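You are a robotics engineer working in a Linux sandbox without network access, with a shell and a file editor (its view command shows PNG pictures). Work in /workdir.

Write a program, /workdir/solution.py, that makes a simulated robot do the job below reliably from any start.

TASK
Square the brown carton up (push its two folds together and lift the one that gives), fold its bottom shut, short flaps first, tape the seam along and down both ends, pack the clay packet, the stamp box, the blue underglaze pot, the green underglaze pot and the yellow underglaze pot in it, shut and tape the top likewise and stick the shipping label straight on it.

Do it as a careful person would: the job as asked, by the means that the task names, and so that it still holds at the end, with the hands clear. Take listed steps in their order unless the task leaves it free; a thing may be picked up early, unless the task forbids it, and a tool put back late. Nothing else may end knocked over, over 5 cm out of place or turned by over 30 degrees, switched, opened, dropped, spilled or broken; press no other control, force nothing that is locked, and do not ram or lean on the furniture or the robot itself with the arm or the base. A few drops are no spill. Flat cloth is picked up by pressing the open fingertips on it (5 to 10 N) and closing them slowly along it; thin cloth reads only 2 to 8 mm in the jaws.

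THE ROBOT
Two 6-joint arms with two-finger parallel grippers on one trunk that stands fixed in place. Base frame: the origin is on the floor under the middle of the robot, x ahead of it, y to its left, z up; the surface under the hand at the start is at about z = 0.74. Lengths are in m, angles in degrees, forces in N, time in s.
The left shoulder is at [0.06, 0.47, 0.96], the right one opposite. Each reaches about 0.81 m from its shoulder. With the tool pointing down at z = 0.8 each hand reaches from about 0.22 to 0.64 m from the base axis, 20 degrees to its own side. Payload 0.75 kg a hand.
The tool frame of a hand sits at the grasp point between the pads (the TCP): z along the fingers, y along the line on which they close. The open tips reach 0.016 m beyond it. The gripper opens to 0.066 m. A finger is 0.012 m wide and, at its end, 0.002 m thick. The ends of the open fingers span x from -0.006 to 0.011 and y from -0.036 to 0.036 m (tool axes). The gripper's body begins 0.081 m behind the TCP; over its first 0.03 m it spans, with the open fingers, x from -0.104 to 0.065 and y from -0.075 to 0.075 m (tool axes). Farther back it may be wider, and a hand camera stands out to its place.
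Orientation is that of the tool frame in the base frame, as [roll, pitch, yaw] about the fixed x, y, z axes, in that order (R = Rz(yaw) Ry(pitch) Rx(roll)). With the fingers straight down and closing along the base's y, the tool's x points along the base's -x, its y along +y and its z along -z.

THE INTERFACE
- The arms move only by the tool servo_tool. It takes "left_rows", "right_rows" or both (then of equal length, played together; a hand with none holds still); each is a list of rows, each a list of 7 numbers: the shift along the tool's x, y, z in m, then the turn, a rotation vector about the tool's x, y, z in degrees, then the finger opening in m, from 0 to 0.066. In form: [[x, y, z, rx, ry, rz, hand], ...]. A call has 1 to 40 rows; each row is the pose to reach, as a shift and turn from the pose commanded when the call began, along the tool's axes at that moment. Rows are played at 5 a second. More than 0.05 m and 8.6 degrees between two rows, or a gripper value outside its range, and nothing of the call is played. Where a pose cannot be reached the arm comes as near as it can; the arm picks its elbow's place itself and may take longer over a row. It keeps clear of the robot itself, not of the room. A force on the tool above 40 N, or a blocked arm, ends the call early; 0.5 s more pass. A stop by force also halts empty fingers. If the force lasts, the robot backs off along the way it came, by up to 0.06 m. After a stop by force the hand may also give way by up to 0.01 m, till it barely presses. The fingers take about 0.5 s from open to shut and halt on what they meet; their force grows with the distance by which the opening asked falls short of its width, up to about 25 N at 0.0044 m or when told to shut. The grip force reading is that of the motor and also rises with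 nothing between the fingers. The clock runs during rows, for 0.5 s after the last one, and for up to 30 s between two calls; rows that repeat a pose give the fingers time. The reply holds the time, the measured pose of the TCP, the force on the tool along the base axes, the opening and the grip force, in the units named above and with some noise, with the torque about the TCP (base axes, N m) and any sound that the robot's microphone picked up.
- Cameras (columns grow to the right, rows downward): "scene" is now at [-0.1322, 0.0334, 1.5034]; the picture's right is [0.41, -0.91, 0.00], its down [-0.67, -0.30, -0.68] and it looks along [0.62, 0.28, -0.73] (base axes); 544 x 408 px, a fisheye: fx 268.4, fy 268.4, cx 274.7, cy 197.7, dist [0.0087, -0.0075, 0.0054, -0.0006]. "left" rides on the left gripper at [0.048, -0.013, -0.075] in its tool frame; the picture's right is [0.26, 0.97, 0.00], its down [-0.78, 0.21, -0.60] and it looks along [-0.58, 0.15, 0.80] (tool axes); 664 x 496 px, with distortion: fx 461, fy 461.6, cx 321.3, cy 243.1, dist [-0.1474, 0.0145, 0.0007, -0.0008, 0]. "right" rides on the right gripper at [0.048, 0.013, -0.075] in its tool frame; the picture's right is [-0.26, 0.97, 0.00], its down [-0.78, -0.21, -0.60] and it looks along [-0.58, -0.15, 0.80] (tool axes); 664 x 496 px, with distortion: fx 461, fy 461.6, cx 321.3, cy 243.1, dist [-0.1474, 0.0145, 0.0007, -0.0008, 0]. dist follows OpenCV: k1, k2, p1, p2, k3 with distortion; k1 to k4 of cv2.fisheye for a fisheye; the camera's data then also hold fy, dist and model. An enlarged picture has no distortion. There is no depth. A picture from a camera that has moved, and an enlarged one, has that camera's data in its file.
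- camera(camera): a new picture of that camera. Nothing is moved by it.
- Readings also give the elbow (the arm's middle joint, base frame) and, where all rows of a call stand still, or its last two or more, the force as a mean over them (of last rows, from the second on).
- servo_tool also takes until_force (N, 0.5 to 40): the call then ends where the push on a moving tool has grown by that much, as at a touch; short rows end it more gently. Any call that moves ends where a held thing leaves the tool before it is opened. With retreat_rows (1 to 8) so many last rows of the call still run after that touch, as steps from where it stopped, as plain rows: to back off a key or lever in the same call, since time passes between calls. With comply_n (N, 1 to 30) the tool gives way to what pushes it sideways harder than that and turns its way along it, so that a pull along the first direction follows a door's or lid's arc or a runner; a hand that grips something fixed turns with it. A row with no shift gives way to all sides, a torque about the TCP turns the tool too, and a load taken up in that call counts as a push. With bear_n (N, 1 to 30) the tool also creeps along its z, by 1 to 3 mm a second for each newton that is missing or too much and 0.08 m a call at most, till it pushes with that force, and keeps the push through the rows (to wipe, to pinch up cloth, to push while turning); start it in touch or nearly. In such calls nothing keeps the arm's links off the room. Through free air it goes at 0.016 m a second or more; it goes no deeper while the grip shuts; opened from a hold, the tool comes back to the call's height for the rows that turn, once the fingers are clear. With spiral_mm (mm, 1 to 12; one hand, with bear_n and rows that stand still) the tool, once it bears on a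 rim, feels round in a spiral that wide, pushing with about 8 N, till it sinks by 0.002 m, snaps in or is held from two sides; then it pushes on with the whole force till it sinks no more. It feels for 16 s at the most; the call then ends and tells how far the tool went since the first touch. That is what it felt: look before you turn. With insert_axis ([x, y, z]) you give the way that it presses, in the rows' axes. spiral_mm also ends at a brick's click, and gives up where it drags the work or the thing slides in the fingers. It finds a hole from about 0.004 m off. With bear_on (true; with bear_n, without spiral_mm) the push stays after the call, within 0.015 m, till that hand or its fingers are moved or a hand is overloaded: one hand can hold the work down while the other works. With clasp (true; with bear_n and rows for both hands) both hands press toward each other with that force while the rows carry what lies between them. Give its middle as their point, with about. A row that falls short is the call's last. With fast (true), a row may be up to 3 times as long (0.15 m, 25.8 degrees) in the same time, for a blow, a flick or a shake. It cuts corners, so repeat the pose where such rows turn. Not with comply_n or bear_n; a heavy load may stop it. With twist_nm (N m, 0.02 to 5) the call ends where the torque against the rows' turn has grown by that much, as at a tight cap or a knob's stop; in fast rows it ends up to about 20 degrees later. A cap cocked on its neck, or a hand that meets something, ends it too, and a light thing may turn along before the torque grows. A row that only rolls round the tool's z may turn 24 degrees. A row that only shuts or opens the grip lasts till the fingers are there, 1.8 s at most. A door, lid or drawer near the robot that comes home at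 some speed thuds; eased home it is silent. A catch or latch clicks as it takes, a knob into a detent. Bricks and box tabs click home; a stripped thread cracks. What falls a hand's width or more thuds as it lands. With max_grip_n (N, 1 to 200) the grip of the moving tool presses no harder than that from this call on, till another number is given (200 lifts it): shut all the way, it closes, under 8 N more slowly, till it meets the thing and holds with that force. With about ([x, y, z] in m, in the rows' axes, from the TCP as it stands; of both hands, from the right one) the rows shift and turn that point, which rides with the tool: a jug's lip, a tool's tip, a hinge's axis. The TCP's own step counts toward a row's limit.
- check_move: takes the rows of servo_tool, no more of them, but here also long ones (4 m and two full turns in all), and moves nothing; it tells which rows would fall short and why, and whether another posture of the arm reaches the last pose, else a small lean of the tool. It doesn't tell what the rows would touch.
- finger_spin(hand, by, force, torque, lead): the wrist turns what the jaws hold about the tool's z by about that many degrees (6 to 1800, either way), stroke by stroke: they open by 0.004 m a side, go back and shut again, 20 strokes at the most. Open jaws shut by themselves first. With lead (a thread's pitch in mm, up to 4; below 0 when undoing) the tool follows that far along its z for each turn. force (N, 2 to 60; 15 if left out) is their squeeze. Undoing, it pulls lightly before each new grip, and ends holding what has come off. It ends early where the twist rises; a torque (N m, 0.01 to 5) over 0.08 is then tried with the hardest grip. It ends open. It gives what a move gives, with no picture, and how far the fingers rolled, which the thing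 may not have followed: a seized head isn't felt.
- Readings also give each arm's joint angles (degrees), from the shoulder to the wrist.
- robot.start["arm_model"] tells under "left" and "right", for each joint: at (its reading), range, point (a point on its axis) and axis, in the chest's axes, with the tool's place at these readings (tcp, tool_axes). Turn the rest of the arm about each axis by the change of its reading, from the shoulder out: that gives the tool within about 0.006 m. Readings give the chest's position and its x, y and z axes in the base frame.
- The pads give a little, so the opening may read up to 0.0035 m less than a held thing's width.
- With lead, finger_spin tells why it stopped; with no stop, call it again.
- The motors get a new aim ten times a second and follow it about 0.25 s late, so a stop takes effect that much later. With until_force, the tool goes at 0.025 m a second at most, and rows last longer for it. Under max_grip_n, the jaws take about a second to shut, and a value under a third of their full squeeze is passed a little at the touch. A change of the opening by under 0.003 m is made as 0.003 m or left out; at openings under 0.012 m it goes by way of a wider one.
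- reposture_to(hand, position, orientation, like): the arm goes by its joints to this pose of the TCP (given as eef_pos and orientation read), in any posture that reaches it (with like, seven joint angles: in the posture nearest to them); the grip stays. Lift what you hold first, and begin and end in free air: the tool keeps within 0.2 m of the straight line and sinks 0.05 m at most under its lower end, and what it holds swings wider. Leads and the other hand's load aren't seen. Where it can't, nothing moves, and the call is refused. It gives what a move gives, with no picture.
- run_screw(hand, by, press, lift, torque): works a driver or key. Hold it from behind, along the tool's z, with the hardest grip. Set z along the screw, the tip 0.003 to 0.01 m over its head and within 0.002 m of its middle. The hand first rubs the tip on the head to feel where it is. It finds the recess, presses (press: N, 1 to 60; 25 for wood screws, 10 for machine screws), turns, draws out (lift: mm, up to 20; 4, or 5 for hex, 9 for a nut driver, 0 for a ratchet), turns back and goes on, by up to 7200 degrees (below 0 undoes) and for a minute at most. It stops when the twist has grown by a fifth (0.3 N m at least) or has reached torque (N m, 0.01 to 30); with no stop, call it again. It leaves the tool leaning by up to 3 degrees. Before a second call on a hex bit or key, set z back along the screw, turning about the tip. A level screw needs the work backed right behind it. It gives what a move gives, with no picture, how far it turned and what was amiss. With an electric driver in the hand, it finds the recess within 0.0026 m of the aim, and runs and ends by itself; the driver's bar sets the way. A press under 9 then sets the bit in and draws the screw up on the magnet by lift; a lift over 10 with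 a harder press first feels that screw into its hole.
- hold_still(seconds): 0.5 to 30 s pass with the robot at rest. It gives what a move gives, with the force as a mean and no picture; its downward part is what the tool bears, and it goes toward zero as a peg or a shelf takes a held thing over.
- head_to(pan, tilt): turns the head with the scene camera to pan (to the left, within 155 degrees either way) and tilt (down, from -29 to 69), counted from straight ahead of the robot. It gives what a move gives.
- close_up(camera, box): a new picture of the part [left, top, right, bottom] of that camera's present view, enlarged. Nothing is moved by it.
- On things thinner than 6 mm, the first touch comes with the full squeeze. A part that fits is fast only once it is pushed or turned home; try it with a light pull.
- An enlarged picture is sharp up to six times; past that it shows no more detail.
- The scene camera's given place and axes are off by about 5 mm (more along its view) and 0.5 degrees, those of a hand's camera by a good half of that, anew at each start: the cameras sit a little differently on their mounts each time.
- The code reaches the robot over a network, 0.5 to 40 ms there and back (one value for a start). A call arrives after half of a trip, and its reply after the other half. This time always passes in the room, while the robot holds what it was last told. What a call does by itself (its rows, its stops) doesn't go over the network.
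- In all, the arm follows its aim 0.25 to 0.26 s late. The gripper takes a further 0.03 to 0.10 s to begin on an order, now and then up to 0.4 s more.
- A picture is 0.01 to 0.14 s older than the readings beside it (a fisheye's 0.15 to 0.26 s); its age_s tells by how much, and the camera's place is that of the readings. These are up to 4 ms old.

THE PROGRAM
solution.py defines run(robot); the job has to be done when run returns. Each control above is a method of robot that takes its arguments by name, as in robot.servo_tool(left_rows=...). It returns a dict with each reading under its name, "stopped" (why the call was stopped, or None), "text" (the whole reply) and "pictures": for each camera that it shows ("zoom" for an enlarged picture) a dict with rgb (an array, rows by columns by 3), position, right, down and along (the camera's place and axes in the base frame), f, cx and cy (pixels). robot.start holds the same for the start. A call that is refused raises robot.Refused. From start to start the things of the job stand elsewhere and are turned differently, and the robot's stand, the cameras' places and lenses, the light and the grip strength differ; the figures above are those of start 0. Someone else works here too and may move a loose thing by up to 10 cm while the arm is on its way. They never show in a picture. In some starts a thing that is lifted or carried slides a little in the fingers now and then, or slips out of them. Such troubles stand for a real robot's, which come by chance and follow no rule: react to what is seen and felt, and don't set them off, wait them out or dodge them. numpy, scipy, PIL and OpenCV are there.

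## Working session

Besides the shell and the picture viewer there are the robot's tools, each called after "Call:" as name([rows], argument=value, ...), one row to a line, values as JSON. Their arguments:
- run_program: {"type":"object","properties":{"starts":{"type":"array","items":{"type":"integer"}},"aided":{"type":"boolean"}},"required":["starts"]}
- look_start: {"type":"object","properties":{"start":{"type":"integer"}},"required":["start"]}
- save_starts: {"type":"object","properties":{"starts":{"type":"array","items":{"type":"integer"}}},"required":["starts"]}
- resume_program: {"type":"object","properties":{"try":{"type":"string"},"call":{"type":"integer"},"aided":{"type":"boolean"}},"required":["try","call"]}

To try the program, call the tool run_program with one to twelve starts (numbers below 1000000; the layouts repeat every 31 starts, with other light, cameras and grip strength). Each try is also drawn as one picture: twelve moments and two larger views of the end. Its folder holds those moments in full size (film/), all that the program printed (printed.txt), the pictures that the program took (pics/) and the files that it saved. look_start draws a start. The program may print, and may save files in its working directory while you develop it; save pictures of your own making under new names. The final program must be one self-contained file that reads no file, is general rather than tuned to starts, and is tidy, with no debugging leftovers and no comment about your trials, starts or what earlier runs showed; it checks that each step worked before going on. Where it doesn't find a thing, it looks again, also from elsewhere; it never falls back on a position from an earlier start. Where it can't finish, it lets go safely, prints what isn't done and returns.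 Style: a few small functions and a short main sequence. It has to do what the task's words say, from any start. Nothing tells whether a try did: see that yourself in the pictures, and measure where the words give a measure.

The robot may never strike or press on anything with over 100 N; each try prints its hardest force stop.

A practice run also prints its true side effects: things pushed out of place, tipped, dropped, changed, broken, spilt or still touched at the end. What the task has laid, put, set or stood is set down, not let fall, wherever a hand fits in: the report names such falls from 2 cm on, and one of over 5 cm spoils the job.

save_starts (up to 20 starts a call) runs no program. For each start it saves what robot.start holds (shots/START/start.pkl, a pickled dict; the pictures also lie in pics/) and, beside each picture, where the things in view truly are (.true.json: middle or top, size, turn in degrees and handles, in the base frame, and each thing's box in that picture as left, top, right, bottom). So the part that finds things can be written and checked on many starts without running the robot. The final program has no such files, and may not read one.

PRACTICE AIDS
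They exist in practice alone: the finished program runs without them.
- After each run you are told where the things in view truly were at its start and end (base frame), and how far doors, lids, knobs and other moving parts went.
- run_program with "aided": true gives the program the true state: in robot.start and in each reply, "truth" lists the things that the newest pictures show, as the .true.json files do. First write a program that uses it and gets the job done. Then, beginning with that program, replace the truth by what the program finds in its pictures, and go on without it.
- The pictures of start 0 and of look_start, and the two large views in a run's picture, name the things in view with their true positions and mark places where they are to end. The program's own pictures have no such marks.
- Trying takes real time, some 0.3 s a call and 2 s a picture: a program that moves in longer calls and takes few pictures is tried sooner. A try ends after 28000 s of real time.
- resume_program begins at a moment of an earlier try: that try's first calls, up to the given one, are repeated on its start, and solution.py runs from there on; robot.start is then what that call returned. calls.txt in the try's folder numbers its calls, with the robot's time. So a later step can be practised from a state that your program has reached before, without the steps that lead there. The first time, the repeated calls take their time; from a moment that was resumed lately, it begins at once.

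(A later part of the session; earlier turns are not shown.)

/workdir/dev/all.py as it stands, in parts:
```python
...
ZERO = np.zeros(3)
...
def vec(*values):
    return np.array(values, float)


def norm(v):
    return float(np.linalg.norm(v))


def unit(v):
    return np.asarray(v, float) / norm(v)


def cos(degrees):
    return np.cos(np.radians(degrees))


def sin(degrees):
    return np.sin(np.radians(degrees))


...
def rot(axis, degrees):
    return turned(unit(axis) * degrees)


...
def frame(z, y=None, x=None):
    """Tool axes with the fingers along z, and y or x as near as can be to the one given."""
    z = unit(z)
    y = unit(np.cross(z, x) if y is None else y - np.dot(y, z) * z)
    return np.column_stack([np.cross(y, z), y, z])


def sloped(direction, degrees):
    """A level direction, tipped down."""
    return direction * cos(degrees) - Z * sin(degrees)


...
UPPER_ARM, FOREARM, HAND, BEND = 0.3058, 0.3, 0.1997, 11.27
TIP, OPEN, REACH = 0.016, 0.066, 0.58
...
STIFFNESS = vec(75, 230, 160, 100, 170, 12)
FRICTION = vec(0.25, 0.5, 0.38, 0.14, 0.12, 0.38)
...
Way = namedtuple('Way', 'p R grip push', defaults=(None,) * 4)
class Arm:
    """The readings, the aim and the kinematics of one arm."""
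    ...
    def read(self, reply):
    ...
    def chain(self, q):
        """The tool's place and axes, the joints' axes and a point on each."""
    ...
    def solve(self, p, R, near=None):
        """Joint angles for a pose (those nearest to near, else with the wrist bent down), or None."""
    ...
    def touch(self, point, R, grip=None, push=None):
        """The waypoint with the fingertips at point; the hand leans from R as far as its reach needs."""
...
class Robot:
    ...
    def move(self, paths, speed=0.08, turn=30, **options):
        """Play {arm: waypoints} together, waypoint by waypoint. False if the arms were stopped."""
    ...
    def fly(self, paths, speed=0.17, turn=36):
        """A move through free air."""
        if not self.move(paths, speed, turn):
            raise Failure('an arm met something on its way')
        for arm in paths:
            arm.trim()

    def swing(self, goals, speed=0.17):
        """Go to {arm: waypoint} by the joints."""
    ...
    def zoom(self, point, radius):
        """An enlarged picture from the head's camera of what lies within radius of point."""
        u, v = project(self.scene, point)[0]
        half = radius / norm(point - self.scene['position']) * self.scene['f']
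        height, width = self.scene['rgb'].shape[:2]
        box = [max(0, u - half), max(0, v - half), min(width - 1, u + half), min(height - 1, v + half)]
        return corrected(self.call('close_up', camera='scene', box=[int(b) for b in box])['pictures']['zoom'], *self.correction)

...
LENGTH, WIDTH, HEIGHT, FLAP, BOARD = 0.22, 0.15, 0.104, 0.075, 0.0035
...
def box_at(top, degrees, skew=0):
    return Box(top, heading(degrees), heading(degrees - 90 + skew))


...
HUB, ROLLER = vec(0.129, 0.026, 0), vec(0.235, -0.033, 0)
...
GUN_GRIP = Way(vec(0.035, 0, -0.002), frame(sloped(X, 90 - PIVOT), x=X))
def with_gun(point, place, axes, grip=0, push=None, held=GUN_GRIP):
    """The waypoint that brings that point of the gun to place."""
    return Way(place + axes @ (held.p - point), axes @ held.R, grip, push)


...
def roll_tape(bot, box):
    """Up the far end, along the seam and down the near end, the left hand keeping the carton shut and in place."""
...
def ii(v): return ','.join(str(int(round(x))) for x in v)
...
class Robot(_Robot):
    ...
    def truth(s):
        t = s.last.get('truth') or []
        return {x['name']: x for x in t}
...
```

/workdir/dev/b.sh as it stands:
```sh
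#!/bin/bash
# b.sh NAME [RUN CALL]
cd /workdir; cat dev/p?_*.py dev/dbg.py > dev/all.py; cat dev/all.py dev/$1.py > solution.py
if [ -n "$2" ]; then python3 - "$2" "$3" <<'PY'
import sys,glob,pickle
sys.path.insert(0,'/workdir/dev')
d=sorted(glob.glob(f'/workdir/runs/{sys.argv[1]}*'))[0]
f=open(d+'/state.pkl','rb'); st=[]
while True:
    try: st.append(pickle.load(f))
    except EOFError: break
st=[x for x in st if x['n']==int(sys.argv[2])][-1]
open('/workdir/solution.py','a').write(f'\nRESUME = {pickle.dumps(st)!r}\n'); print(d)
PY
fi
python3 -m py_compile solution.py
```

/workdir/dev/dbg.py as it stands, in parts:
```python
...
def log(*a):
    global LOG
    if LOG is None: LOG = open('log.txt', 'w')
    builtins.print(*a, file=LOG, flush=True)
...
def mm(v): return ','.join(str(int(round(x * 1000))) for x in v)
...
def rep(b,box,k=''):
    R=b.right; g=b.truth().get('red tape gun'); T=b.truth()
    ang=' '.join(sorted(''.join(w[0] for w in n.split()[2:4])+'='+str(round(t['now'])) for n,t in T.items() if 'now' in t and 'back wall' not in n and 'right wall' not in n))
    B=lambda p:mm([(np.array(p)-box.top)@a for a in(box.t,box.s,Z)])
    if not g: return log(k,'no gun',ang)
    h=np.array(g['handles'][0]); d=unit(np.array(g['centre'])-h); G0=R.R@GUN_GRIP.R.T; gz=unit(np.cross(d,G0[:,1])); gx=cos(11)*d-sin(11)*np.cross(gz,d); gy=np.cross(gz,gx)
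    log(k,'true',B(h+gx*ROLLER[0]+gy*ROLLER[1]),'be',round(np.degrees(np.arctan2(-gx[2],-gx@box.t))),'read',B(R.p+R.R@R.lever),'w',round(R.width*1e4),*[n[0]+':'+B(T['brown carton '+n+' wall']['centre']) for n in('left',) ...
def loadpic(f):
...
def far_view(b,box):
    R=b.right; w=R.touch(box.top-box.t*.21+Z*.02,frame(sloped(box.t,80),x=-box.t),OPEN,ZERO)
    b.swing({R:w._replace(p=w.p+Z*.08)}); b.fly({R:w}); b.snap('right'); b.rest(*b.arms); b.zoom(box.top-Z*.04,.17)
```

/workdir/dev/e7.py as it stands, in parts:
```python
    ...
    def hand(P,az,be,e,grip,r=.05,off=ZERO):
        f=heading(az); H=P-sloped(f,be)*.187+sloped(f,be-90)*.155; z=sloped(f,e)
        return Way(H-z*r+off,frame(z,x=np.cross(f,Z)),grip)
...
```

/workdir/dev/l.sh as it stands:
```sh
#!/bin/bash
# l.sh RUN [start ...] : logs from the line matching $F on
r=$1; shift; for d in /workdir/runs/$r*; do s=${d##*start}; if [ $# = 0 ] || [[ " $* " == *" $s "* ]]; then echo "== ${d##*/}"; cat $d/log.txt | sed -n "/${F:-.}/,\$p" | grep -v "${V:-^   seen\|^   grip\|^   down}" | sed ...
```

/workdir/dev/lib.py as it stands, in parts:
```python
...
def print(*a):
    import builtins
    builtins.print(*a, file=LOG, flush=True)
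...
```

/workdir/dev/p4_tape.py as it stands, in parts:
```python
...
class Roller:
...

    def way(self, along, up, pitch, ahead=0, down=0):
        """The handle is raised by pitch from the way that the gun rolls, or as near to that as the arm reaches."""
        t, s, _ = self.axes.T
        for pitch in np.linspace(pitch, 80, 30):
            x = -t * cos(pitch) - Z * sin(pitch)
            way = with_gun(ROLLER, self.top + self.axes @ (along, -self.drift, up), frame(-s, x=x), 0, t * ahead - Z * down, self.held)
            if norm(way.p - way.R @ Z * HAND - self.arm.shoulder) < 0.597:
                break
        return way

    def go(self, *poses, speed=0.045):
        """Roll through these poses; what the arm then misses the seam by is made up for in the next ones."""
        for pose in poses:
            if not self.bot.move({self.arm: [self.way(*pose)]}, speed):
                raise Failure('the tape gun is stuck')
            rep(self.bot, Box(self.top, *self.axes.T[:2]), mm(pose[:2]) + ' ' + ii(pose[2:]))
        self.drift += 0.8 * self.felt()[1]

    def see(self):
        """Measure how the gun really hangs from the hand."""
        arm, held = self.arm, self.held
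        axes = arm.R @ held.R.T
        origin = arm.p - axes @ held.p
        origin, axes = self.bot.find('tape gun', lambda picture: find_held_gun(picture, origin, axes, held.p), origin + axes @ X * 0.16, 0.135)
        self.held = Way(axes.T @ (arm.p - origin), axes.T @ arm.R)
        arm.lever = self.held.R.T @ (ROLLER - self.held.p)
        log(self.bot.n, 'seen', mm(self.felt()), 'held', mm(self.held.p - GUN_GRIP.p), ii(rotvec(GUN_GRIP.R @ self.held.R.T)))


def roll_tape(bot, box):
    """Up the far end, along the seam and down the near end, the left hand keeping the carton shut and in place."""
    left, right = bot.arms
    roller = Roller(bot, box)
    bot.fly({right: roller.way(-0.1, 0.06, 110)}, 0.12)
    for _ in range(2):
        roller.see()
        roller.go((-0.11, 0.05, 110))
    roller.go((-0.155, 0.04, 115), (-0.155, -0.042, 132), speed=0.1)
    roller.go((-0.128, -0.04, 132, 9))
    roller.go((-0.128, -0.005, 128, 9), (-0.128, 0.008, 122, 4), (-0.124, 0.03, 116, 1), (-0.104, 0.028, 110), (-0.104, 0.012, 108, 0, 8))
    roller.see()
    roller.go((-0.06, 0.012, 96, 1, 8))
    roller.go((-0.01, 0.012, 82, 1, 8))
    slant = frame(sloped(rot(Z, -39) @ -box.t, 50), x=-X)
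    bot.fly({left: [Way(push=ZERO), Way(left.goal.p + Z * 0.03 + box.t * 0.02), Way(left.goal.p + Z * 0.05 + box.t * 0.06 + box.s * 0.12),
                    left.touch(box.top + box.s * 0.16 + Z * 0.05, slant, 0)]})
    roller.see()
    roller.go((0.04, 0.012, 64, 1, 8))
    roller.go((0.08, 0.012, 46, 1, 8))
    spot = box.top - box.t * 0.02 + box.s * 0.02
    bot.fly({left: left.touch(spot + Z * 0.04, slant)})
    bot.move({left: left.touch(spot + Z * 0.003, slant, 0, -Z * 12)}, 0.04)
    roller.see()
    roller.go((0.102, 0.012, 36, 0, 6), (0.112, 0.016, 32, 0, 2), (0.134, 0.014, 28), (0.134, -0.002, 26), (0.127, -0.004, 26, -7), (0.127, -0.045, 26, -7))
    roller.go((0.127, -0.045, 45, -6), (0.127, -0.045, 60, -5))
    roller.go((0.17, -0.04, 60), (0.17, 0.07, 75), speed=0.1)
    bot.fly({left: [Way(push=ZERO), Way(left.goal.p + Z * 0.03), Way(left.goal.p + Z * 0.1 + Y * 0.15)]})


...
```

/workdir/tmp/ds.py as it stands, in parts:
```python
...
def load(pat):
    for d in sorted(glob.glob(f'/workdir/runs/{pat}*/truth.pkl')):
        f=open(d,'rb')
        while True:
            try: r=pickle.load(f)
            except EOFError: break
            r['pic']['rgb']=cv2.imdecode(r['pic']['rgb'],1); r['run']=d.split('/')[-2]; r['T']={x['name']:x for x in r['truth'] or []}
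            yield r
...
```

View /workdir/tmp/m.png

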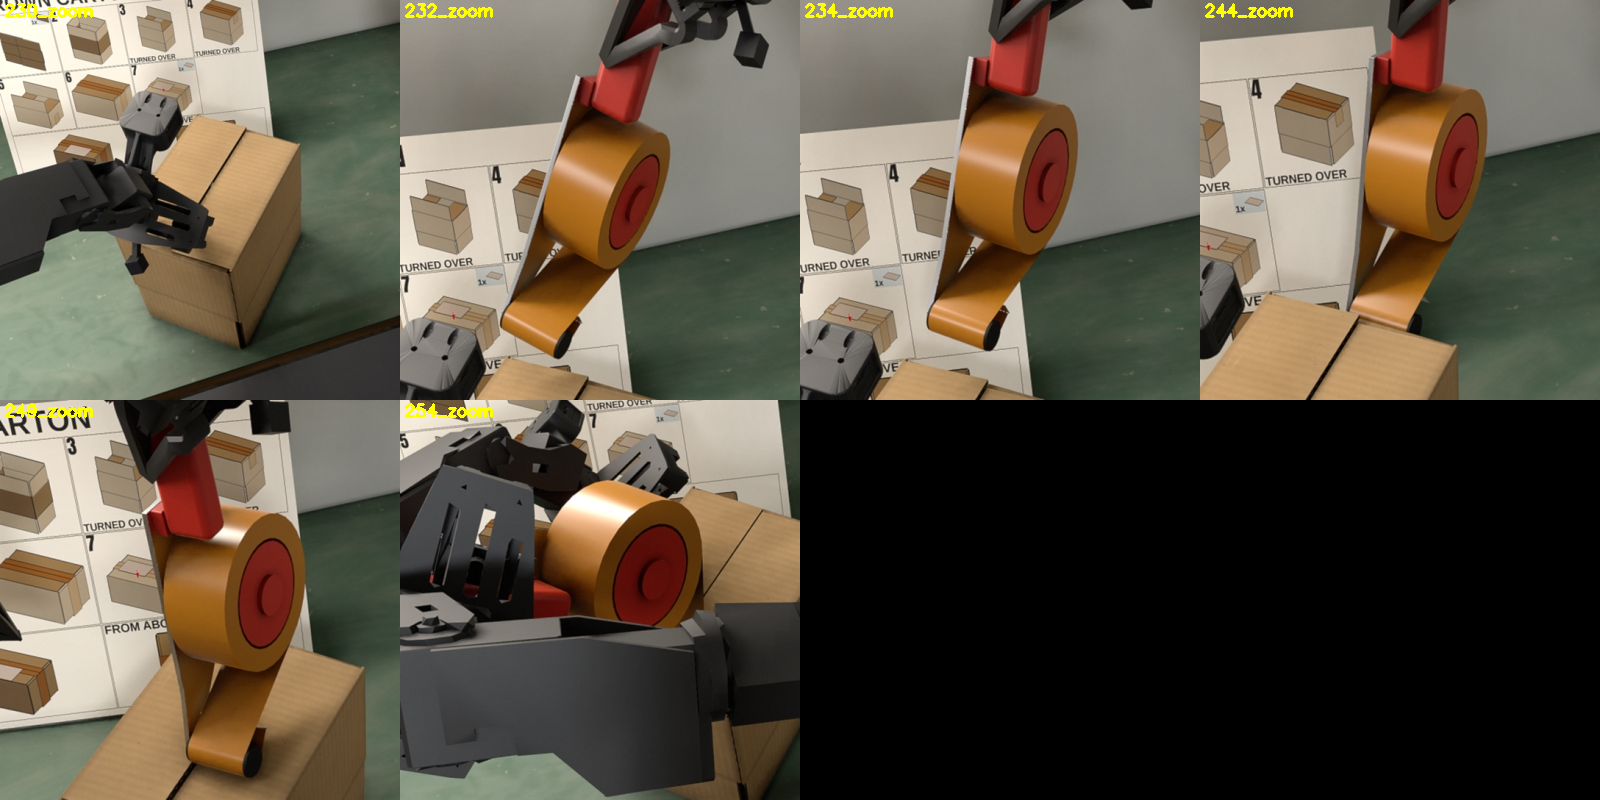

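```bash
cd /workdir; python3 -c "
import cv2,numpy as np
a=cv2.imread('runs/091_start7/pics/248_zoom.png'); b=cv2.imread('runs/091_start7/pics/232_zoom.png'); print(a.shape)
h=a.shape[0]; k=h/400
A=a[int(260*k):int(400*k),int(160*k):int(300*k)]; B=b[int(240*k):int(380*k),int(80*k):int(220*k)]
cv2.imwrite('tmp/m.png',np.hstack([cv2.resize(x,(600,600),interpolation=cv2.INTER_CUBIC) for x in (A,B)]))"
```

```text
[ WARN:0@0.033] global loadsave.cpp:275 findDecoder imread_('runs/091_start7/pics/248_zoom.png'): can't open/read file: check file path/integrity
Traceback (most recent call last):
  File "<string>", line 3, in <module>
    a=cv2.imread('runs/091_start7/pics/248_zoom.png'); b=cv2.imread('runs/091_start7/pics/232_zoom.png'); print(a.shape)
                                                                                                                ^^^^^^^
AttributeError: 'NoneType' object has no attribute 'shape'
```

View /workdir/tmp/m.png

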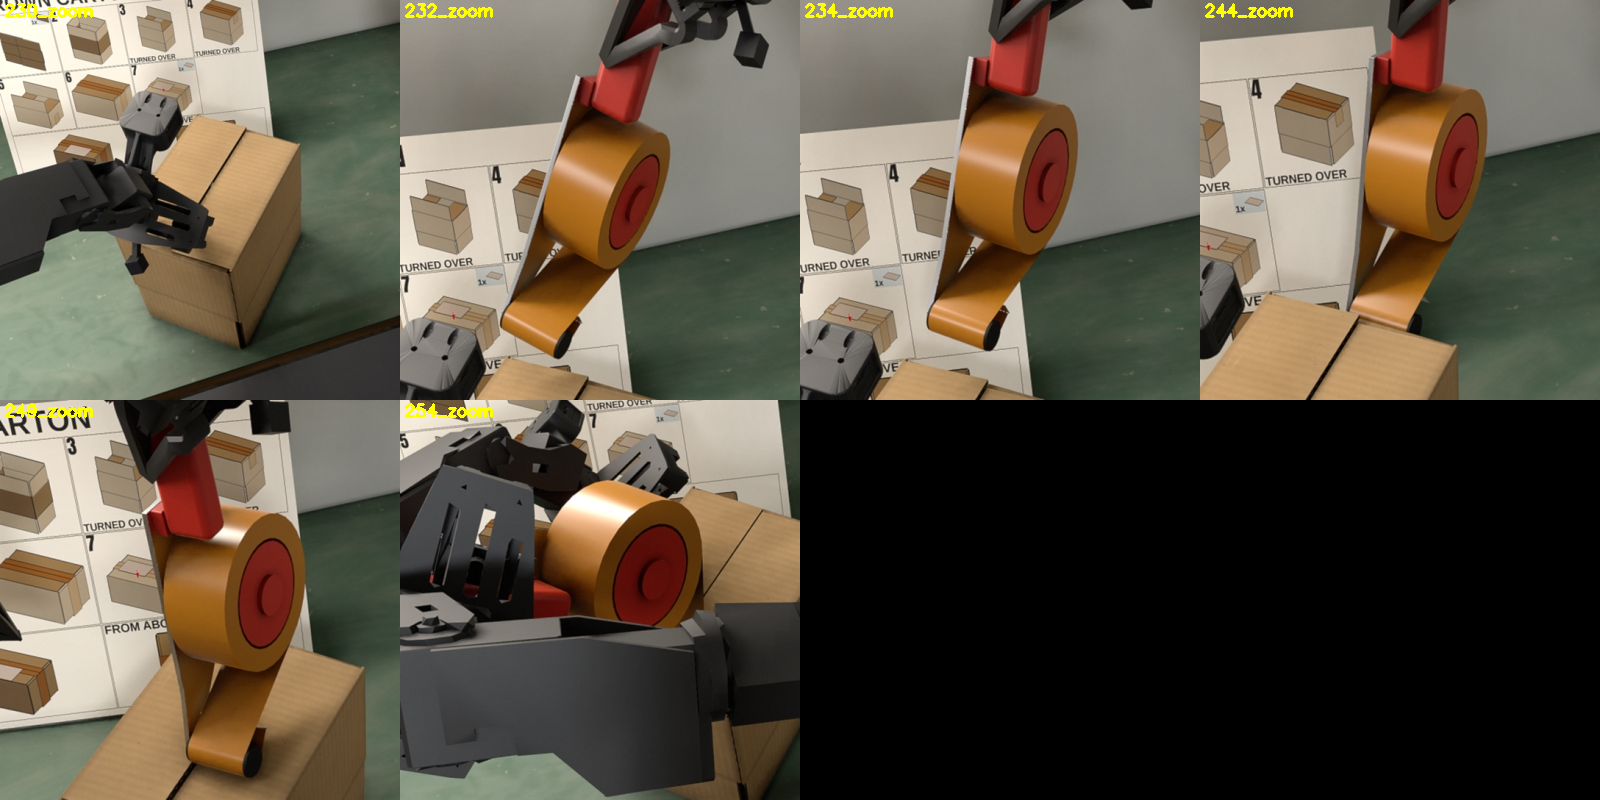

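```bash
cd /workdir; cat > tmp/gs3.py <<'E'
import glob,pickle
exec(''.join(open(f).read() for f in sorted(glob.glob('/workdir/dev/p?_*.py'))))
st=pickle.load(open('/workdir/shots/0/start.pkl','rb')); R=Arm('right',st)
def way(box,held,al,up,pitch,steer=0):
    t,s=box.t,box.s; x=-t*cos(pitch)-Z*sin(pitch)
    return with_gun(ROLLER,box.top+t*al+Z*up,rot(Z,steer)@frame(-s,x=x),0,ZERO,held)
poses=[(-.155,.04,112),(-.11,-.04,130),(-.11,.005,122),(-.09,.025,110),(0,.012,82),(.08,.012,46),(.11,.012,34),(.134,.012,30),(.11,-.045,27)]
for x,y,az,z in [(.39,-.09,138,.931),(.39,-.09,138,.854),(.43,-.09,138,.931),(.39,-.11,140,.931),(.39,-.11,143,.931),(.43,-.12,140,.931),(.39,-.09,143,.931)]:
  for pv in (0,15):
    H=Way(GUN_GRIP.p+vec(-.014,0,-.004)*pv/15,rot(Y,-pv)@GUN_GRIP.R); box=box_at(vec(x,y,z),az)
    o=[]
    for p in poses:
        w=way(box,H,*p); o.append(round(1000*norm(w.p-w.R@Z*HAND-R.shoulder)))
    w=way(box,H,.134,.012,30,-8)
    print(x,y,az,z,pv,o,'steer',round(1000*norm(w.p-w.R@Z*HAND-R.shoulder)))
box=box_at(vec(.39,-.09,.931),138); H=GUN_GRIP
for p in poses:
    w=way(box,H,*p); q=R.solve(w.p,w.R); _,_,ax,pts=R.chain(q); c=box.top+box.t*p[0]+Z*p[1]
    J=np.cross(ax,c-pts); A=np.column_stack([box.t,box.s,Z]); C=A.T@J.T@np.diag(1/STIFFNESS)@J@A*1000
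    print(p,q.round(),'C mm/N t',C[0].round(1),'z',C[2].round(1),'fric mm',(abs(J@A)*np.radians(FRICTION)[:,None]).sum(0).round(4)*1000)
E
python3 tmp/gs3.py
```

```text
0.39 -0.09 138 0.931 0 [540, 501, 508, 497, 458, 505, 534, 555, 527] steer 593
0.39 -0.09 138 0.931 15 [602, 562, 571, 560, 522, 570, 600, 620, 591] steer 657
0.39 -0.09 138 0.854 0 [502, 483, 479, 457, 411, 474, 512, 537, 518] steer 576
0.39 -0.09 138 0.854 15 [562, 541, 539, 518, 473, 537, 576, 600, 580] steer 639
0.43 -0.09 138 0.931 0 [573, 539, 544, 529, 478, 508, 533, 552, 524] steer 590
0.43 -0.09 138 0.931 15 [635, 600, 606, 592, 541, 572, 598, 617, 588] steer 655
0.39 -0.11 140 0.931 0 [548, 511, 517, 501, 446, 477, 504, 524, 495] steer 562
0.39 -0.11 140 0.931 15 [609, 573, 579, 564, 510, 542, 569, 589, 559] steer 626
0.39 -0.11 143 0.931 0 [562, 528, 532, 513, 446, 463, 486, 505, 475] steer 543
0.39 -0.11 143 0.931 15 [623, 589, 594, 575, 510, 528, 552, 570, 540] steer 608
0.43 -0.12 140 0.931 0 [581, 549, 552, 532, 462, 472, 493, 510, 482] steer 549
0.43 -0.12 140 0.931 15 [642, 610, 614, 594, 525, 536, 558, 575, 546] steer 614
0.39 -0.09 143 0.931 0 [564, 530, 534, 517, 457, 480, 505, 524, 495] steer 562
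0.39 -0.09 143 0.931 15 [625, 591, 596, 580, 521, 545, 570, 589, 559] steer 627
(-0.155, 0.04, 112) [  7.  19.  65.  50.  65. -38.] C mm/N t [6.  1.  1.1] z [1.1 0.9 2.7] fric mm [5.3 3.1 7.5]
(-0.11, -0.04, 130) [  4.  27.  80.  68.  64. -51.] C mm/N t [5.1 0.5 1.1] z [1.1 1.1 3.2] fric mm [5.5 3.5 7.1]
(-0.11, 0.005, 122) [  7.  19.  77.  60.  62. -44.] C mm/N t [5.5 0.6 1.2] z [1.2 1.  3. ] fric mm [5.3 3.1 7.2]
(-0.09, 0.025, 110) [ 15.   9.  81.  48.  55. -39.] C mm/N t [6.1 0.6 1.1] z [1.1 1.1 2.7] fric mm [5.3 3.1 7.6]
(0, 0.012, 82) [ 51.  -3.  93. -13.  36.   6.] C mm/N t [6.7 0.3 0.1] z [0.1 1.2 2.6] fric mm [4.3 3.1 7.8]
(0.08, 0.012, 46) [ 88.  18.  78. -65.  66.  36.] C mm/N t [ 5.7 -0.1 -1.2] z [-1.2  0.7  2.8] fric mm [5.3 3.  7.1]
(0.11, 0.012, 34) [ 95.  30.  67. -72.  76.  32.] C mm/N t [ 5.1 -0.3 -1.3] z [-1.3  0.5  3.2] fric mm [5.  2.8 6.9]
(0.134, 0.012, 30) [ 97.  38.  58. -74.  80.  28.] C mm/N t [ 4.8 -0.5 -1.2] z [-1.2  0.4  3.3] fric mm [4.8 2.8 6.8]
(0.11, -0.045, 27) [ 96.  39.  70. -78.  77.  39.] C mm/N t [ 4.7 -0.2 -1. ] z [-1.   0.5  3.3] fric mm [5.3 3.3 6.8]
```

```bash
cd /workdir; python3 - <<'E'
s=open('dev/p4_tape.py').read()
a=s.index('    def way(self, along'); b=s.index('    def go(self')
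s=s[:a]+'''    def way(self, along, up, pitch, ahead=0, down=0):
        """The handle is raised by pitch from the way that the gun rolls. Where the arm's reach needs it, the gun leans or is less pitched."""
        t, s, _ = self.axes.T
        for ease in np.linspace(0, 1, 60):
            angle = np.interp(ease, (0.3, 1), (pitch, 80))
            axes = frame(-s, x=-t * cos(angle) - Z * sin(angle)) @ rot(Y, -min(9, 30 * ease))
            way = with_gun(ROLLER, self.top + self.axes @ (along, -self.drift, up), axes, 0, t * ahead - Z * down, self.held)
            if norm(way.p - way.R @ Z * HAND - self.arm.shoulder) < 0.592:
                break
        return way

'''+s[b:]
s=s.replace('''    def see(self):
        """Measure how the gun really hangs from the hand."""''','''    def see(self, on_top):
        """Measure how the gun really hangs from the hand; on the carton's top, the roller's height is known."""''')
s=s.replace('''        self.held = Way(axes.T @ (arm.p - origin)''','''        if on_top:
            ray = origin + axes @ ROLLER - self.bot.scene['position']
            log('   ray', mm([(self.top[2] + 0.012 - (origin + axes @ ROLLER)[2])]))
            origin = origin + ray * (self.top[2] + 0.012 - (origin + axes @ ROLLER)[2]) / ray[2]
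        self.held = Way(axes.T @ (arm.p - origin)''')
a=s.index('    for _ in range(2):\n        roller.see()'); b=s.index('    bot.fly({left: [Way(push=ZERO), Way(left.goal.p + Z * 0.03), Way(left.goal.p + Z * 0.1')
s=s[:a]+'''    for _ in range(2):
        roller.see(False)
        roller.go((-0.11, 0.05, 110))
    roller.go((-0.155, 0.04, 115), (-0.155, -0.042, 132), speed=0.1)
    roller.go((-0.128, -0.04, 132, 11))
    roller.go((-0.128, -0.005, 128, 11), (-0.128, 0.008, 122, 4), (-0.12, 0.03, 116, 1), (-0.088, 0.026, 108), (-0.088, 0.012, 105, 1, 11))
    roller.see(True)
    roller.go((-0.06, 0.012, 96, 1, 11))
    roller.go((-0.01, 0.012, 82, 1, 11))
    slant = frame(sloped(rot(Z, -39) @ -box.t, 50), x=-X)
    bot.fly({left: [Way(push=ZERO), Way(left.goal.p + Z * 0.03 + box.t * 0.02), Way(left.goal.p + Z * 0.05 + box.t * 0.06 + box.s * 0.12),
                    left.touch(box.top + box.s * 0.16 + Z * 0.05, slant, 0)]})
    roller.see(True)
    roller.go((0.04, 0.012, 64, 1, 11)); bot.zoom(box.top + Z * .08, .15)
    roller.go((0.075, 0.012, 46, 1, 11))
    spot = box.top - box.t * 0.02 + box.s * 0.02
    bot.fly({left: left.touch(spot + Z * 0.04, slant)})
    bot.move({left: left.touch(spot + Z * 0.003, slant, 0, -Z * 12)}, 0.04)
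    roller.go((0.097, 0.012, 36, 0, 9), (0.108, 0.016, 32, 0, 2), (0.134, 0.016, 28), (0.136, 0, 26), (0.127, -0.002, 26, -9), (0.127, -0.042, 26, -9))
    roller.go((0.127, -0.042, 45, -7), (0.127, -0.042, 60, -5))
    roller.go((0.17, -0.04, 60), (0.17, 0.07, 75), speed=0.1)
'''+s[b:]
open('dev/p4_tape.py','w').write(s)
s=open('dev/dbg.py').read()
s=s.replace("b.swing({R:w._replace(p=w.p+Z*.08)}); b.fly({R:w})","b.swing({R:R.touch(w.p+Z*.09,w.R,OPEN,ZERO)}); b.fly({R:w})")
s=s.replace("B(h+gx*ROLLER[0]+gy*ROLLER[1]),'be'","B(h+gx*ROLLER[0]+gy*ROLLER[1]+gz*.006),'be'")
open('dev/dbg.py','w').write(s)
E
dev/b.sh e22 085_start7 189
```

```text
/workdir/runs/085_start7
```

Call:
resume_program(try="085_start7", call=189, aided=true)

```text
start 7: the program ran to its end; ended at 420 s after 32 calls; force stops 0; side effects: carton back bottom is still touched; tape gun is still touched; picture: runs/092_start7/film.png
truly, at the start (base frame, m): brown carton middle [0.389, -0.075, 0.742], turned -76.0 degrees; clay packet middle [0.453, 0.282, 0.759], turned 64.0 degrees; brown carton inside top [0.341, -0.086, 0.818], turned -76.0 degrees; stamp box middle [0.468, 0.152, 0.756], turned 127.0 degrees; blue underglaze pot middle [0.366, 0.25, 0.763], turned 90.0 degrees; green underglaze pot middle [0.338, 0.158, 0.763], turned 139.0 degrees; yellow underglaze pot middle [0.325, 0.318, 0.763], turned -26.0 degrees; shipping label middle [0.59, 0.271, 0.815], turned -68.0 degrees; brown carton left bottom flap middle [0.294, -0.061, 0.748], turned to 0.0 degrees (shut 90.0, open 0.0); brown carton left wall middle [0.381, -0.04, 0.748], turned to 2.0 degrees (shut 90.0, open 0.0); brown carton front bottom flap middle [0.298, -0.097, 0.742], turned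 to 0.0 degrees (shut 90.0, open 0.0); brown carton left top flap middle [0.468, -0.019, 0.748], turned to 0.0 degrees (shut 90.0, open 0.0); brown carton back wall middle [0.424, -0.22, 0.751], turned to 178.0 degrees (shut 90.0, open 0.0); brown carton back bottom flap middle [0.333, -0.242, 0.751], turned to 0.0 degrees (shut 90.0, open 0.0); brown carton front top flap middle [0.48, -0.053, 0.742], turned to 0.0 degrees (shut 90.0, open 0.0); brown carton back top flap middle [0.515, -0.198, 0.751], turned to 0.0 degrees (shut 90.0, open 0.0)
truly, at the end (base frame, m): brown carton middle [0.343, -0.156, 0.871], turned -40.0 degrees; clay packet middle [0.272, 0.449, 0.759], turned 88.0 degrees; brown carton inside top [0.392, -0.098, 0.921], turned -40.0 degrees; stamp box middle [0.375, 0.449, 0.756], turned 88.0 degrees; blue underglaze pot middle [0.332, 0.538, 0.763], turned 90.0 degrees; green underglaze pot middle [0.394, 0.539, 0.763], turned 139.0 degrees; yellow underglaze pot middle [0.273, 0.539, 0.763], turned -26.0 degrees; shipping label middle [0.59, 0.271, 0.815], turned -68.0 degrees; brown carton back bottom flap middle [0.422, -0.072, 0.927], turned to 90.5 degrees (shut 90.0, open 0.0); brown carton front bottom flap middle [0.367, -0.127, 0.927], turned to 90.4 degrees (shut 90.0, open 0.0); brown carton right bottom flap middle [0.452, -0.146, 0.919], turned to 96.3 degrees (shut 90.0, open 0.0); red tape gun middle [0.286, -0.03, 1.045], turned -137.0 degrees; brown carton back wall middle [0.446, -0.043, 0.871], turned to 92.4 degrees (shut 90.0, open 0.0); brown carton left bottom flap middle [0.337, -0.053, 0.92], turned to 94.5 degrees (shut 90.0, open 0.0); brown carton right wall middle [0.48, -0.172, 0.871], turned to 87.6 degrees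 (shut 90.0, open 0.0); brown carton left wall middle [0.309, -0.028, 0.871], turned to 87.6 degrees (shut 90.0, open 0.0)
truly, parts that move: brown carton left bottom flap turns from 90 (shut) to 0 (open) degrees: 0 at the start, 0 to 96.2 on the way, 94.5 at the end; brown carton left wall turns from 90 (shut) to 0 (open) degrees: 2 at the start, 2 to 87.6 on the way, 87.6 at the end; brown carton front bottom flap turns from 90 (shut) to 0 (open) degrees: 0 at the start, 0 to 90.5 on the way, 90.4 at the end; brown carton left top flap turns from 90 (shut) to 0 (open) degrees: 0 at the start, 0 to 0 on the way, -0 at the end; brown carton back wall turns from 90 (shut) to 0 (open) degrees: 178 at the start, 92.4 to 178 on the way, 92.4 at the end; brown carton back bottom flap turns from 90 (shut) to 0 (open) degrees: 0 at the start, 0 to 90.5 on the way, 90.5 at the end; brown carton front top flap turns from 90 (shut) to 0 (open) degrees: 0 at the start, 0 to 0 on the way, 0 at the end; brown carton back top flap turns from 90 (shut) to 0 (open) degrees: 0 at the start, 0 to 0.2 on the way, 0.2 at the end
```

```bash
cd /workdir; W=400 dev/l.sh 092 | sed 's/l:112,-8,-60//;s/tape>roll_tape>//;s/roll_tape>//';python3 dev/m.py 092 3 400 236-400 zoom right
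```

```text
== 092_start7
   gun score 0.68
191 seen -96,40,49 held -13,0,-9 -1,13,-1
-110,50 110 true -112,12,50 be 111 read -112,8,51 w 217 
   gun score 0.7
193 seen -110,17,51 held -14,0,-4 -1,14,-1
-110,50 110 true -111,-6,46 be 111 read -110,-2,44 w 217 
   ! no IK 195 right 5 539,-165,1183 d 0.604 go
-155,40 115 true -149,-12,18 be 83 read -152,3,31 w 217 
-155,-42 132 true -160,2,-41 be 102 read -159,8,-43 w 217 
   ! 197 go heard: rip
-128,-40 132,11 true -125,1,-56 be 127 read -109,1,-39 w 230 
   ! 198 go heard: rip
-128,-5 128,11 true -124,-2,-25 be 125 read -106,-1,-7 w 232 
   ! 199 go heard: rip
-128,8 122,4 true -124,6,-9 be 120 read -110,-3,3 w 225 
-120,30 116,1 true -122,6,18 be 115 read -115,-4,24 w 220 
-88,26 108 true -94,5,17 be 107 read -88,-5,22 w 217 
   ! 202 go heard: rip
-88,12 105,1,11 true -79,6,12 be 109 read -91,-7,7 w 222 
   gun score 0.64
   ray -1
203 seen -80,11,12 held -14,0,-5 -2,19,-5
   ! 204 go heard: rip
-60,12 96,1,11 true -58,-6,10 be 97 read -58,-1,11 w 225 
   ! 205 go heard: rip
-10,12 82,1,11 true -31,-11,10 be 78 read -12,-3,10 w 217 
   gun score 0.63
   ray 1
207 seen -34,-4,12 held -13,0,-8 0,20,1
   ! 208 go heard: rip, rip
40,12 64,1,11 true 21,-10,9 be 61 read 38,-5,5 w 222
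   ! 210 go heard: rip, rip
75,12 46,1,11 true 62,-9,8 be 43 read 79,-3,-1 w 225 
   ! no IK 213 right 9 334,18,1146 d 0.603 go
97,12 36,0,9 true 107,-80,25 be 78 read 98,-5,-4 w 217 l:112,-16,-60
   ! no IK 214 right 0 353,10,1155 d 0.613 go
108,16 32,0,2 true 109,-78,26 be 78 read 97,-5,-2 w 217 l:112,-16,-60
   ! no IK 215 right 0 341,21,1158 d 0.618 go
134,16 28 true 112,-81,26 be 78 read 102,-5,-2 w 217 l:112,-16,-60
   ! no IK 216 right 0 327,33,1150 d 0.618 go
136,0 26 true 116,-89,20 be 78 read 101,-1,-21 w 220 l:112,-16,-60
   ! no IK 217 right 0 329,31,1141 d 0.612 go
127,-2 26,-9 true 115,-95,22 be 78 read 101,-2,-23 w 217 l:112,-17,-60
   ! no IK 218 right 0 332,29,1132 d 0.606 go
   ! 218 go heard: snap
127,-42 26,-9 true 91,-111,23 be 74 read 67,4,-37 w 220 l:112,-16,-60
   ! 219 go the left forearm leant on something, up to 5 N
127,-42 45,-7 true 88,-113,23 be 73 read 63,2,-38 w 217 l:112,-16,-60
   ! 220 go the left forearm leant on something, up to 10 N
127,-42 60,-5 true 95,-127,17 be 72 read 11,12,-24 w 232 l:112,-20,-60
   ! 221 go the left forearm leant on something, up to 17 N stopped in row 3 (right hand): the arm was blocked
221 R p303,18,1083 e0,0,0 r0,0,0 f1,-4,-2 w28 |
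FAILURE the tape gun is stuck [('main', 1640), ('roll_tape', 1307), ('go', 1263)]
/workdir/runs/092_start7 3
```

View /workdir/tmp/m.png

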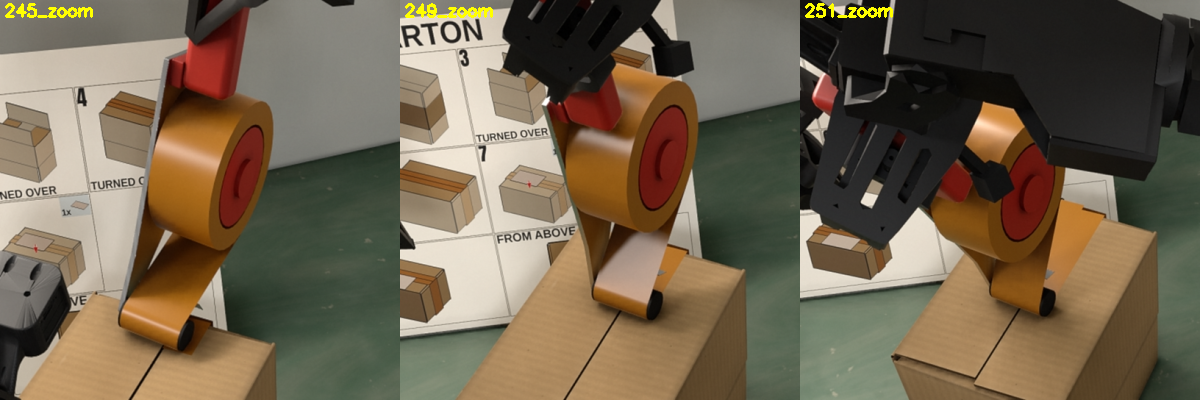

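```bash
cd /workdir; sed -i 's/rot(Y, -min(9, 30 \* ease))/rot(Y, min(12, 40 * ease))/' dev/p4_tape.py; sed -i 's/+gz\*.006//' dev/dbg.py; dev/b.sh e22 085_start7 189
```

```text
/workdir/runs/085_start7
```

Call:
resume_program(try="085_start7", call=189, aided=true)

```text
start 7: the program ran to its end; ended at 449 s after 47 calls; force stops 0; side effects: none; picture: runs/093_start7/film.png
truly, at the start (base frame, m): brown carton middle [0.389, -0.075, 0.742], turned -76.0 degrees; clay packet middle [0.453, 0.282, 0.759], turned 64.0 degrees; brown carton inside top [0.341, -0.086, 0.818], turned -76.0 degrees; stamp box middle [0.468, 0.152, 0.756], turned 127.0 degrees; blue underglaze pot middle [0.366, 0.25, 0.763], turned 90.0 degrees; green underglaze pot middle [0.338, 0.158, 0.763], turned 139.0 degrees; yellow underglaze pot middle [0.325, 0.318, 0.763], turned -26.0 degrees; shipping label middle [0.59, 0.271, 0.815], turned -68.0 degrees; brown carton left bottom flap middle [0.294, -0.061, 0.748], turned to 0.0 degrees (shut 90.0, open 0.0); brown carton left wall middle [0.381, -0.04, 0.748], turned to 2.0 degrees (shut 90.0, open 0.0); brown carton front bottom flap middle [0.298, -0.097, 0.742], turned to 0.0 degrees (shut 90.0, open 0.0); brown carton left top flap middle [0.468, -0.019, 0.748], turned to 0.0 degrees (shut 90.0, open 0.0); brown carton back wall middle [0.424, -0.22, 0.751], turned to 178.0 degrees (shut 90.0, open 0.0); brown carton back bottom flap middle [0.333, -0.242, 0.751], turned to 0.0 degrees (shut 90.0, open 0.0); brown carton front top flap middle [0.48, -0.053, 0.742], turned to 0.0 degrees (shut 90.0, open 0.0); brown carton back top flap middle [0.515, -0.198, 0.751], turned to 0.0 degrees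 (shut 90.0, open 0.0)
truly, at the end (base frame, m): brown carton middle [0.345, -0.155, 0.871], turned -39.0 degrees; clay packet middle [0.272, 0.449, 0.759], turned 88.0 degrees; brown carton inside top [0.394, -0.096, 0.921], turned -39.0 degrees; stamp box middle [0.375, 0.449, 0.756], turned 88.0 degrees; blue underglaze pot middle [0.332, 0.538, 0.763], turned 90.0 degrees; green underglaze pot middle [0.394, 0.539, 0.763], turned 139.0 degrees; yellow underglaze pot middle [0.273, 0.539, 0.763], turned -26.0 degrees; shipping label middle [0.59, 0.271, 0.815], turned -68.0 degrees; middle mould piece middle [0.5, 0.578, 0.779], turned -85.0 degrees; middle mould piece middle [0.435, 0.663, 0.779], turned -98.0 degrees; red tape gun middle [0.494, -0.443, 0.769], turned -11.0 degrees; brown carton front bottom flap middle [0.37, -0.126, 0.927], turned to 90.4 degrees (shut 90.0, open 0.0); brown carton right bottom flap middle [0.454, -0.144, 0.919], turned to 96.3 degrees (shut 90.0, open 0.0); brown carton right wall middle [0.483, -0.169, 0.871], turned to 87.6 degrees (shut 90.0, open 0.0); pressure block middle [0.545, 0.665, 0.775], turned -86.0 degrees; red wedge middle [0.425, 0.786, 0.797], turned -90.0 degrees
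truly, parts that move: brown carton left bottom flap turns from 90 (shut) to 0 (open) degrees: 0 at the start, 0 to 95.9 on the way, 93.9 at the end; brown carton left wall turns from 90 (shut) to 0 (open) degrees: 2 at the start, 2 to 87.6 on the way, 87.6 at the end; brown carton front bottom flap turns from 90 (shut) to 0 (open) degrees: 0 at the start, 0 to 90.5 on the way, 90.4 at the end; brown carton left top flap turns from 90 (shut) to 0 (open) degrees: 0 at the start, 0 to 0 on the way, -0 at the end; brown carton back wall turns from 90 (shut) to 0 (open) degrees: 178 at the start, 92.4 to 178 on the way, 92.4 at the end; brown carton back bottom flap turns from 90 (shut) to 0 (open) degrees: 0 at the start, 0 to 90.5 on the way, 90.5 at the end; brown carton front top flap turns from 90 (shut) to 0 (open) degrees: 0 at the start, 0 to 0 on the way, 0 at the end; brown carton back top flap turns from 90 (shut) to 0 (open) degrees: 0 at the start, -0.1 to 0.4 on the way, 0.4 at the end
```

```bash
cd /workdir; W=400 V='score\|ray' dev/l.sh 093 | sed 's/l:112,-8,-60//;s/tape>roll_tape>//;s/roll_tape>//';python3 dev/m.py 093 2 560 252-400 zoom right
```

```text
== 093_start7
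191 seen -95,38,49 held -13,0,-10 -1,13,-1
-110,50 110 true -114,18,50 be 111 read -112,6,50 w 217 
193 seen -110,23,50 held -14,1,-3 -1,15,-1
-110,50 110 true -111,-4,51 be 111 read -110,2,49 w 217 
-155,40 115 true -159,-4,40 be 115 read -157,1,39 w 217 
-155,-42 132 true -158,-2,-43 be 132 read -156,2,-45 w 217 
   ! 197 go heard: rip
-128,-40 132,11 true -124,-1,-61 be 128 read -106,4,-43 w 235 
   ! 198 go heard: rip
-128,-5 128,11 true -124,-5,-25 be 125 read -104,0,-7 w 232 
-128,8 122,4 true -125,9,-6 be 120 read -110,0,7 w 225 
-120,30 116,1 true -125,7,16 be 115 read -115,-2,23 w 220 
-88,26 108 true -98,4,16 be 106 read -88,-5,22 w 217 
   ! 202 go heard: rip
-88,12 105,1,11 true -82,2,11 be 109 read -91,-6,6 w 225 
203 seen -83,0,12 held -11,4,-6 -1,18,-3
   ! 204 go heard: rip
-60,12 96,1,11 true -57,0,11 be 99 read -62,-1,12 w 227 
   ! 205 go heard: rip
-10,12 82,1,11 true -33,-1,9 be 79 read -15,-3,12 w 217 
207 seen -34,-1,12 held -12,3,-8 0,19,2
   ! 208 go heard: rip, rip
40,12 64,1,11 true 19,-4,9 be 61 read 37,-3,5 w 222
   ! 210 go heard: rip, rip
75,12 46,1,11 true 59,-8,10 be 42 read 80,-3,-2 w 225 
97,12 36,0,9 true 90,-39,10 be 35 read 100,-1,-4 w 225 l:112,-16,-60
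108,16 32,0,2 true 108,-39,8 be 34 read 109,-2,8 w 217 l:112,-16,-60
134,16 28 true 132,-39,9 be 30 read 133,-2,14 w 217 l:112,-16,-60
136,0 26 true 133,-37,-7 be 28 read 134,0,-3 w 217 l:112,-16,-60
127,-2 26,-9 true 127,-42,-19 be 32 read 111,1,1 w 240 l:110,-18,-60
127,-42 26,-9 true 129,-45,-62 be 33 read 109,2,-40 w 240 l:110,-18,-60
   ! 219 go heard: snap
127,-42 45,-7 true 134,-47,-60 be 52 read 105,-2,-50 w 240 l:110,-18,-60
127,-42 60,-5 true 144,-47,-48 be 68 read 112,-2,-47 w 240 l:110,-18,-60
170,-40 60 true 171,-14,-44 be 63 read 168,-5,-42 w 220 l:110,-18,-60
170,70 75 true 171,-14,60 be 77 read 169,-5,63 w 220 l:110,-18,-60
   G {'centre': [0.494, -0.443, 0.769], 'yaw': -11.0, 'tilt': 0, 'foot_top_z': [0.74, 0.798], 'handles': [[0.399, -0.443, 0.769]]}
   T fb=90 rb=96 rw=88 ('345,-155,871', -39.0, 90) ('394,-96,921', -39.0, None)
/workdir/runs/093_start7 2
```

View /workdir/tmp/m.png

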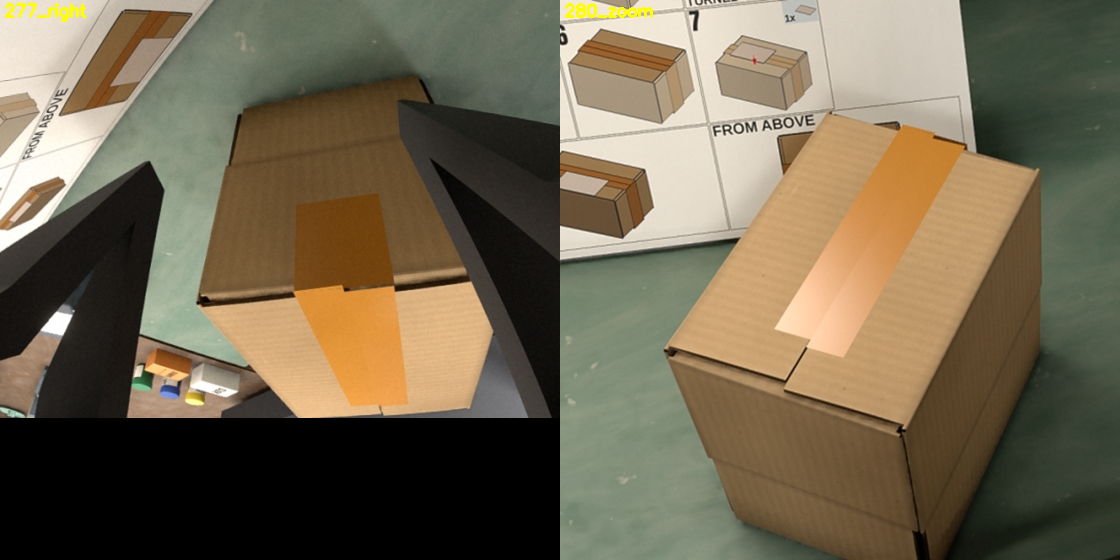

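```bash
cd /workdir; cat > dev/e22.py <<'E'
def gp(b,box,k):
    g=b.truth().get('red tape gun'); A=np.column_stack([box.t,box.s,Z]); R=b.right
    h=np.array(g['handles'][0]); d=unit(np.array(g['centre'])-h); e=d@R.R
    log(k,'d',mm(d@A),'tool h',mm((h-R.p)@R.R),'piv',round(54-np.degrees(np.arctan2(e[0],e[2]))),'tw',round(np.degrees(np.arcsin(e[1]))+11),'yaw',g['yaw'],g.get('tilt'),'q',ii(R.q),'w',round(R.width*1e4))
def main(b):
    global rep; rep=gp
    b.quiet=True; B=b.bench; box=B.box._replace(top=B.box.top+Z*BOARD)
    roll_tape(b,box)
E
dev/b.sh e22 085_start7 189
```

```text
/workdir/runs/085_start7
```

Call:
resume_program(try="085_start7", call=189, aided=true)

```text
start 7: the program ran to its end; ended at 422 s after 34 calls; force stops 0; side effects: tape gun is still touched; picture: runs/094_start7/film.png
truly, at the start (base frame, m): brown carton middle [0.389, -0.075, 0.742], turned -76.0 degrees; clay packet middle [0.453, 0.282, 0.759], turned 64.0 degrees; brown carton inside top [0.341, -0.086, 0.818], turned -76.0 degrees; stamp box middle [0.468, 0.152, 0.756], turned 127.0 degrees; blue underglaze pot middle [0.366, 0.25, 0.763], turned 90.0 degrees; green underglaze pot middle [0.338, 0.158, 0.763], turned 139.0 degrees; yellow underglaze pot middle [0.325, 0.318, 0.763], turned -26.0 degrees; shipping label middle [0.59, 0.271, 0.815], turned -68.0 degrees; brown carton left bottom flap middle [0.294, -0.061, 0.748], turned to 0.0 degrees (shut 90.0, open 0.0); brown carton left wall middle [0.381, -0.04, 0.748], turned to 2.0 degrees (shut 90.0, open 0.0); brown carton front bottom flap middle [0.298, -0.097, 0.742], turned to 0.0 degrees (shut 90.0, open 0.0); brown carton left top flap middle [0.468, -0.019, 0.748],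 turned to 0.0 degrees (shut 90.0, open 0.0); brown carton back wall middle [0.424, -0.22, 0.751], turned to 178.0 degrees (shut 90.0, open 0.0); brown carton back bottom flap middle [0.333, -0.242, 0.751], turned to 0.0 degrees (shut 90.0, open 0.0); brown carton front top flap middle [0.48, -0.053, 0.742], turned to 0.0 degrees (shut 90.0, open 0.0); brown carton back top flap middle [0.515, -0.198, 0.751], turned to 0.0 degrees (shut 90.0, open 0.0)
truly, at the end (base frame, m): brown carton middle [0.347, -0.152, 0.871], turned -40.0 degrees; clay packet middle [0.272, 0.449, 0.759], turned 88.0 degrees; brown carton inside top [0.396, -0.093, 0.921], turned -40.0 degrees; stamp box middle [0.375, 0.449, 0.756], turned 88.0 degrees; blue underglaze pot middle [0.332, 0.538, 0.763], turned 90.0 degrees; green underglaze pot middle [0.394, 0.539, 0.763], turned 139.0 degrees; yellow underglaze pot middle [0.273, 0.539, 0.763], turned -26.0 degrees; shipping label middle [0.59, 0.271, 0.815], turned -68.0 degrees; red tape gun middle [0.274, 0.0, 1.14], turned -22.0 degrees; brown carton back bottom flap middle [0.426, -0.067, 0.927], turned to 90.5 degrees (shut 90.0, open 0.0); brown carton left bottom flap middle [0.341, -0.049, 0.92], turned to 94.1 degrees (shut 90.0, open 0.0); brown carton back wall middle [0.45, -0.038, 0.871], turned to 92.4 degrees (shut 90.0, open 0.0); brown carton left wall middle [0.313, -0.023, 0.871], turned to 87.6 degrees (shut 90.0, open 0.0); brown carton front bottom flap middle [0.372, -0.123, 0.927], turned to 90.4 degrees (shut 90.0, open 0.0); brown carton right bottom flap middle [0.456, -0.141, 0.919], turned to 96.3 degrees (shut 90.0, open 0.0); brown carton right wall middle [0.485, -0.167, 0.871], turned to 87.6 degrees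 (shut 90.0, open 0.0)
truly, parts that move: brown carton left bottom flap turns from 90 (shut) to 0 (open) degrees: 0 at the start, 0 to 96.1 on the way, 94.1 at the end; brown carton left wall turns from 90 (shut) to 0 (open) degrees: 2 at the start, 2 to 87.6 on the way, 87.6 at the end; brown carton front bottom flap turns from 90 (shut) to 0 (open) degrees: 0 at the start, 0 to 90.5 on the way, 90.4 at the end; brown carton left top flap turns from 90 (shut) to 0 (open) degrees: 0 at the start, 0 to 0 on the way, -0 at the end; brown carton back wall turns from 90 (shut) to 0 (open) degrees: 178 at the start, 92.4 to 178 on the way, 92.4 at the end; brown carton back bottom flap turns from 90 (shut) to 0 (open) degrees: 0 at the start, 0 to 90.5 on the way, 90.5 at the end; brown carton front top flap turns from 90 (shut) to 0 (open) degrees: 0 at the start, 0 to 0 on the way, 0 at the end; brown carton back top flap turns from 90 (shut) to 0 (open) degrees: 0 at the start, 0 to 0.2 on the way, 0.2 at the end
```

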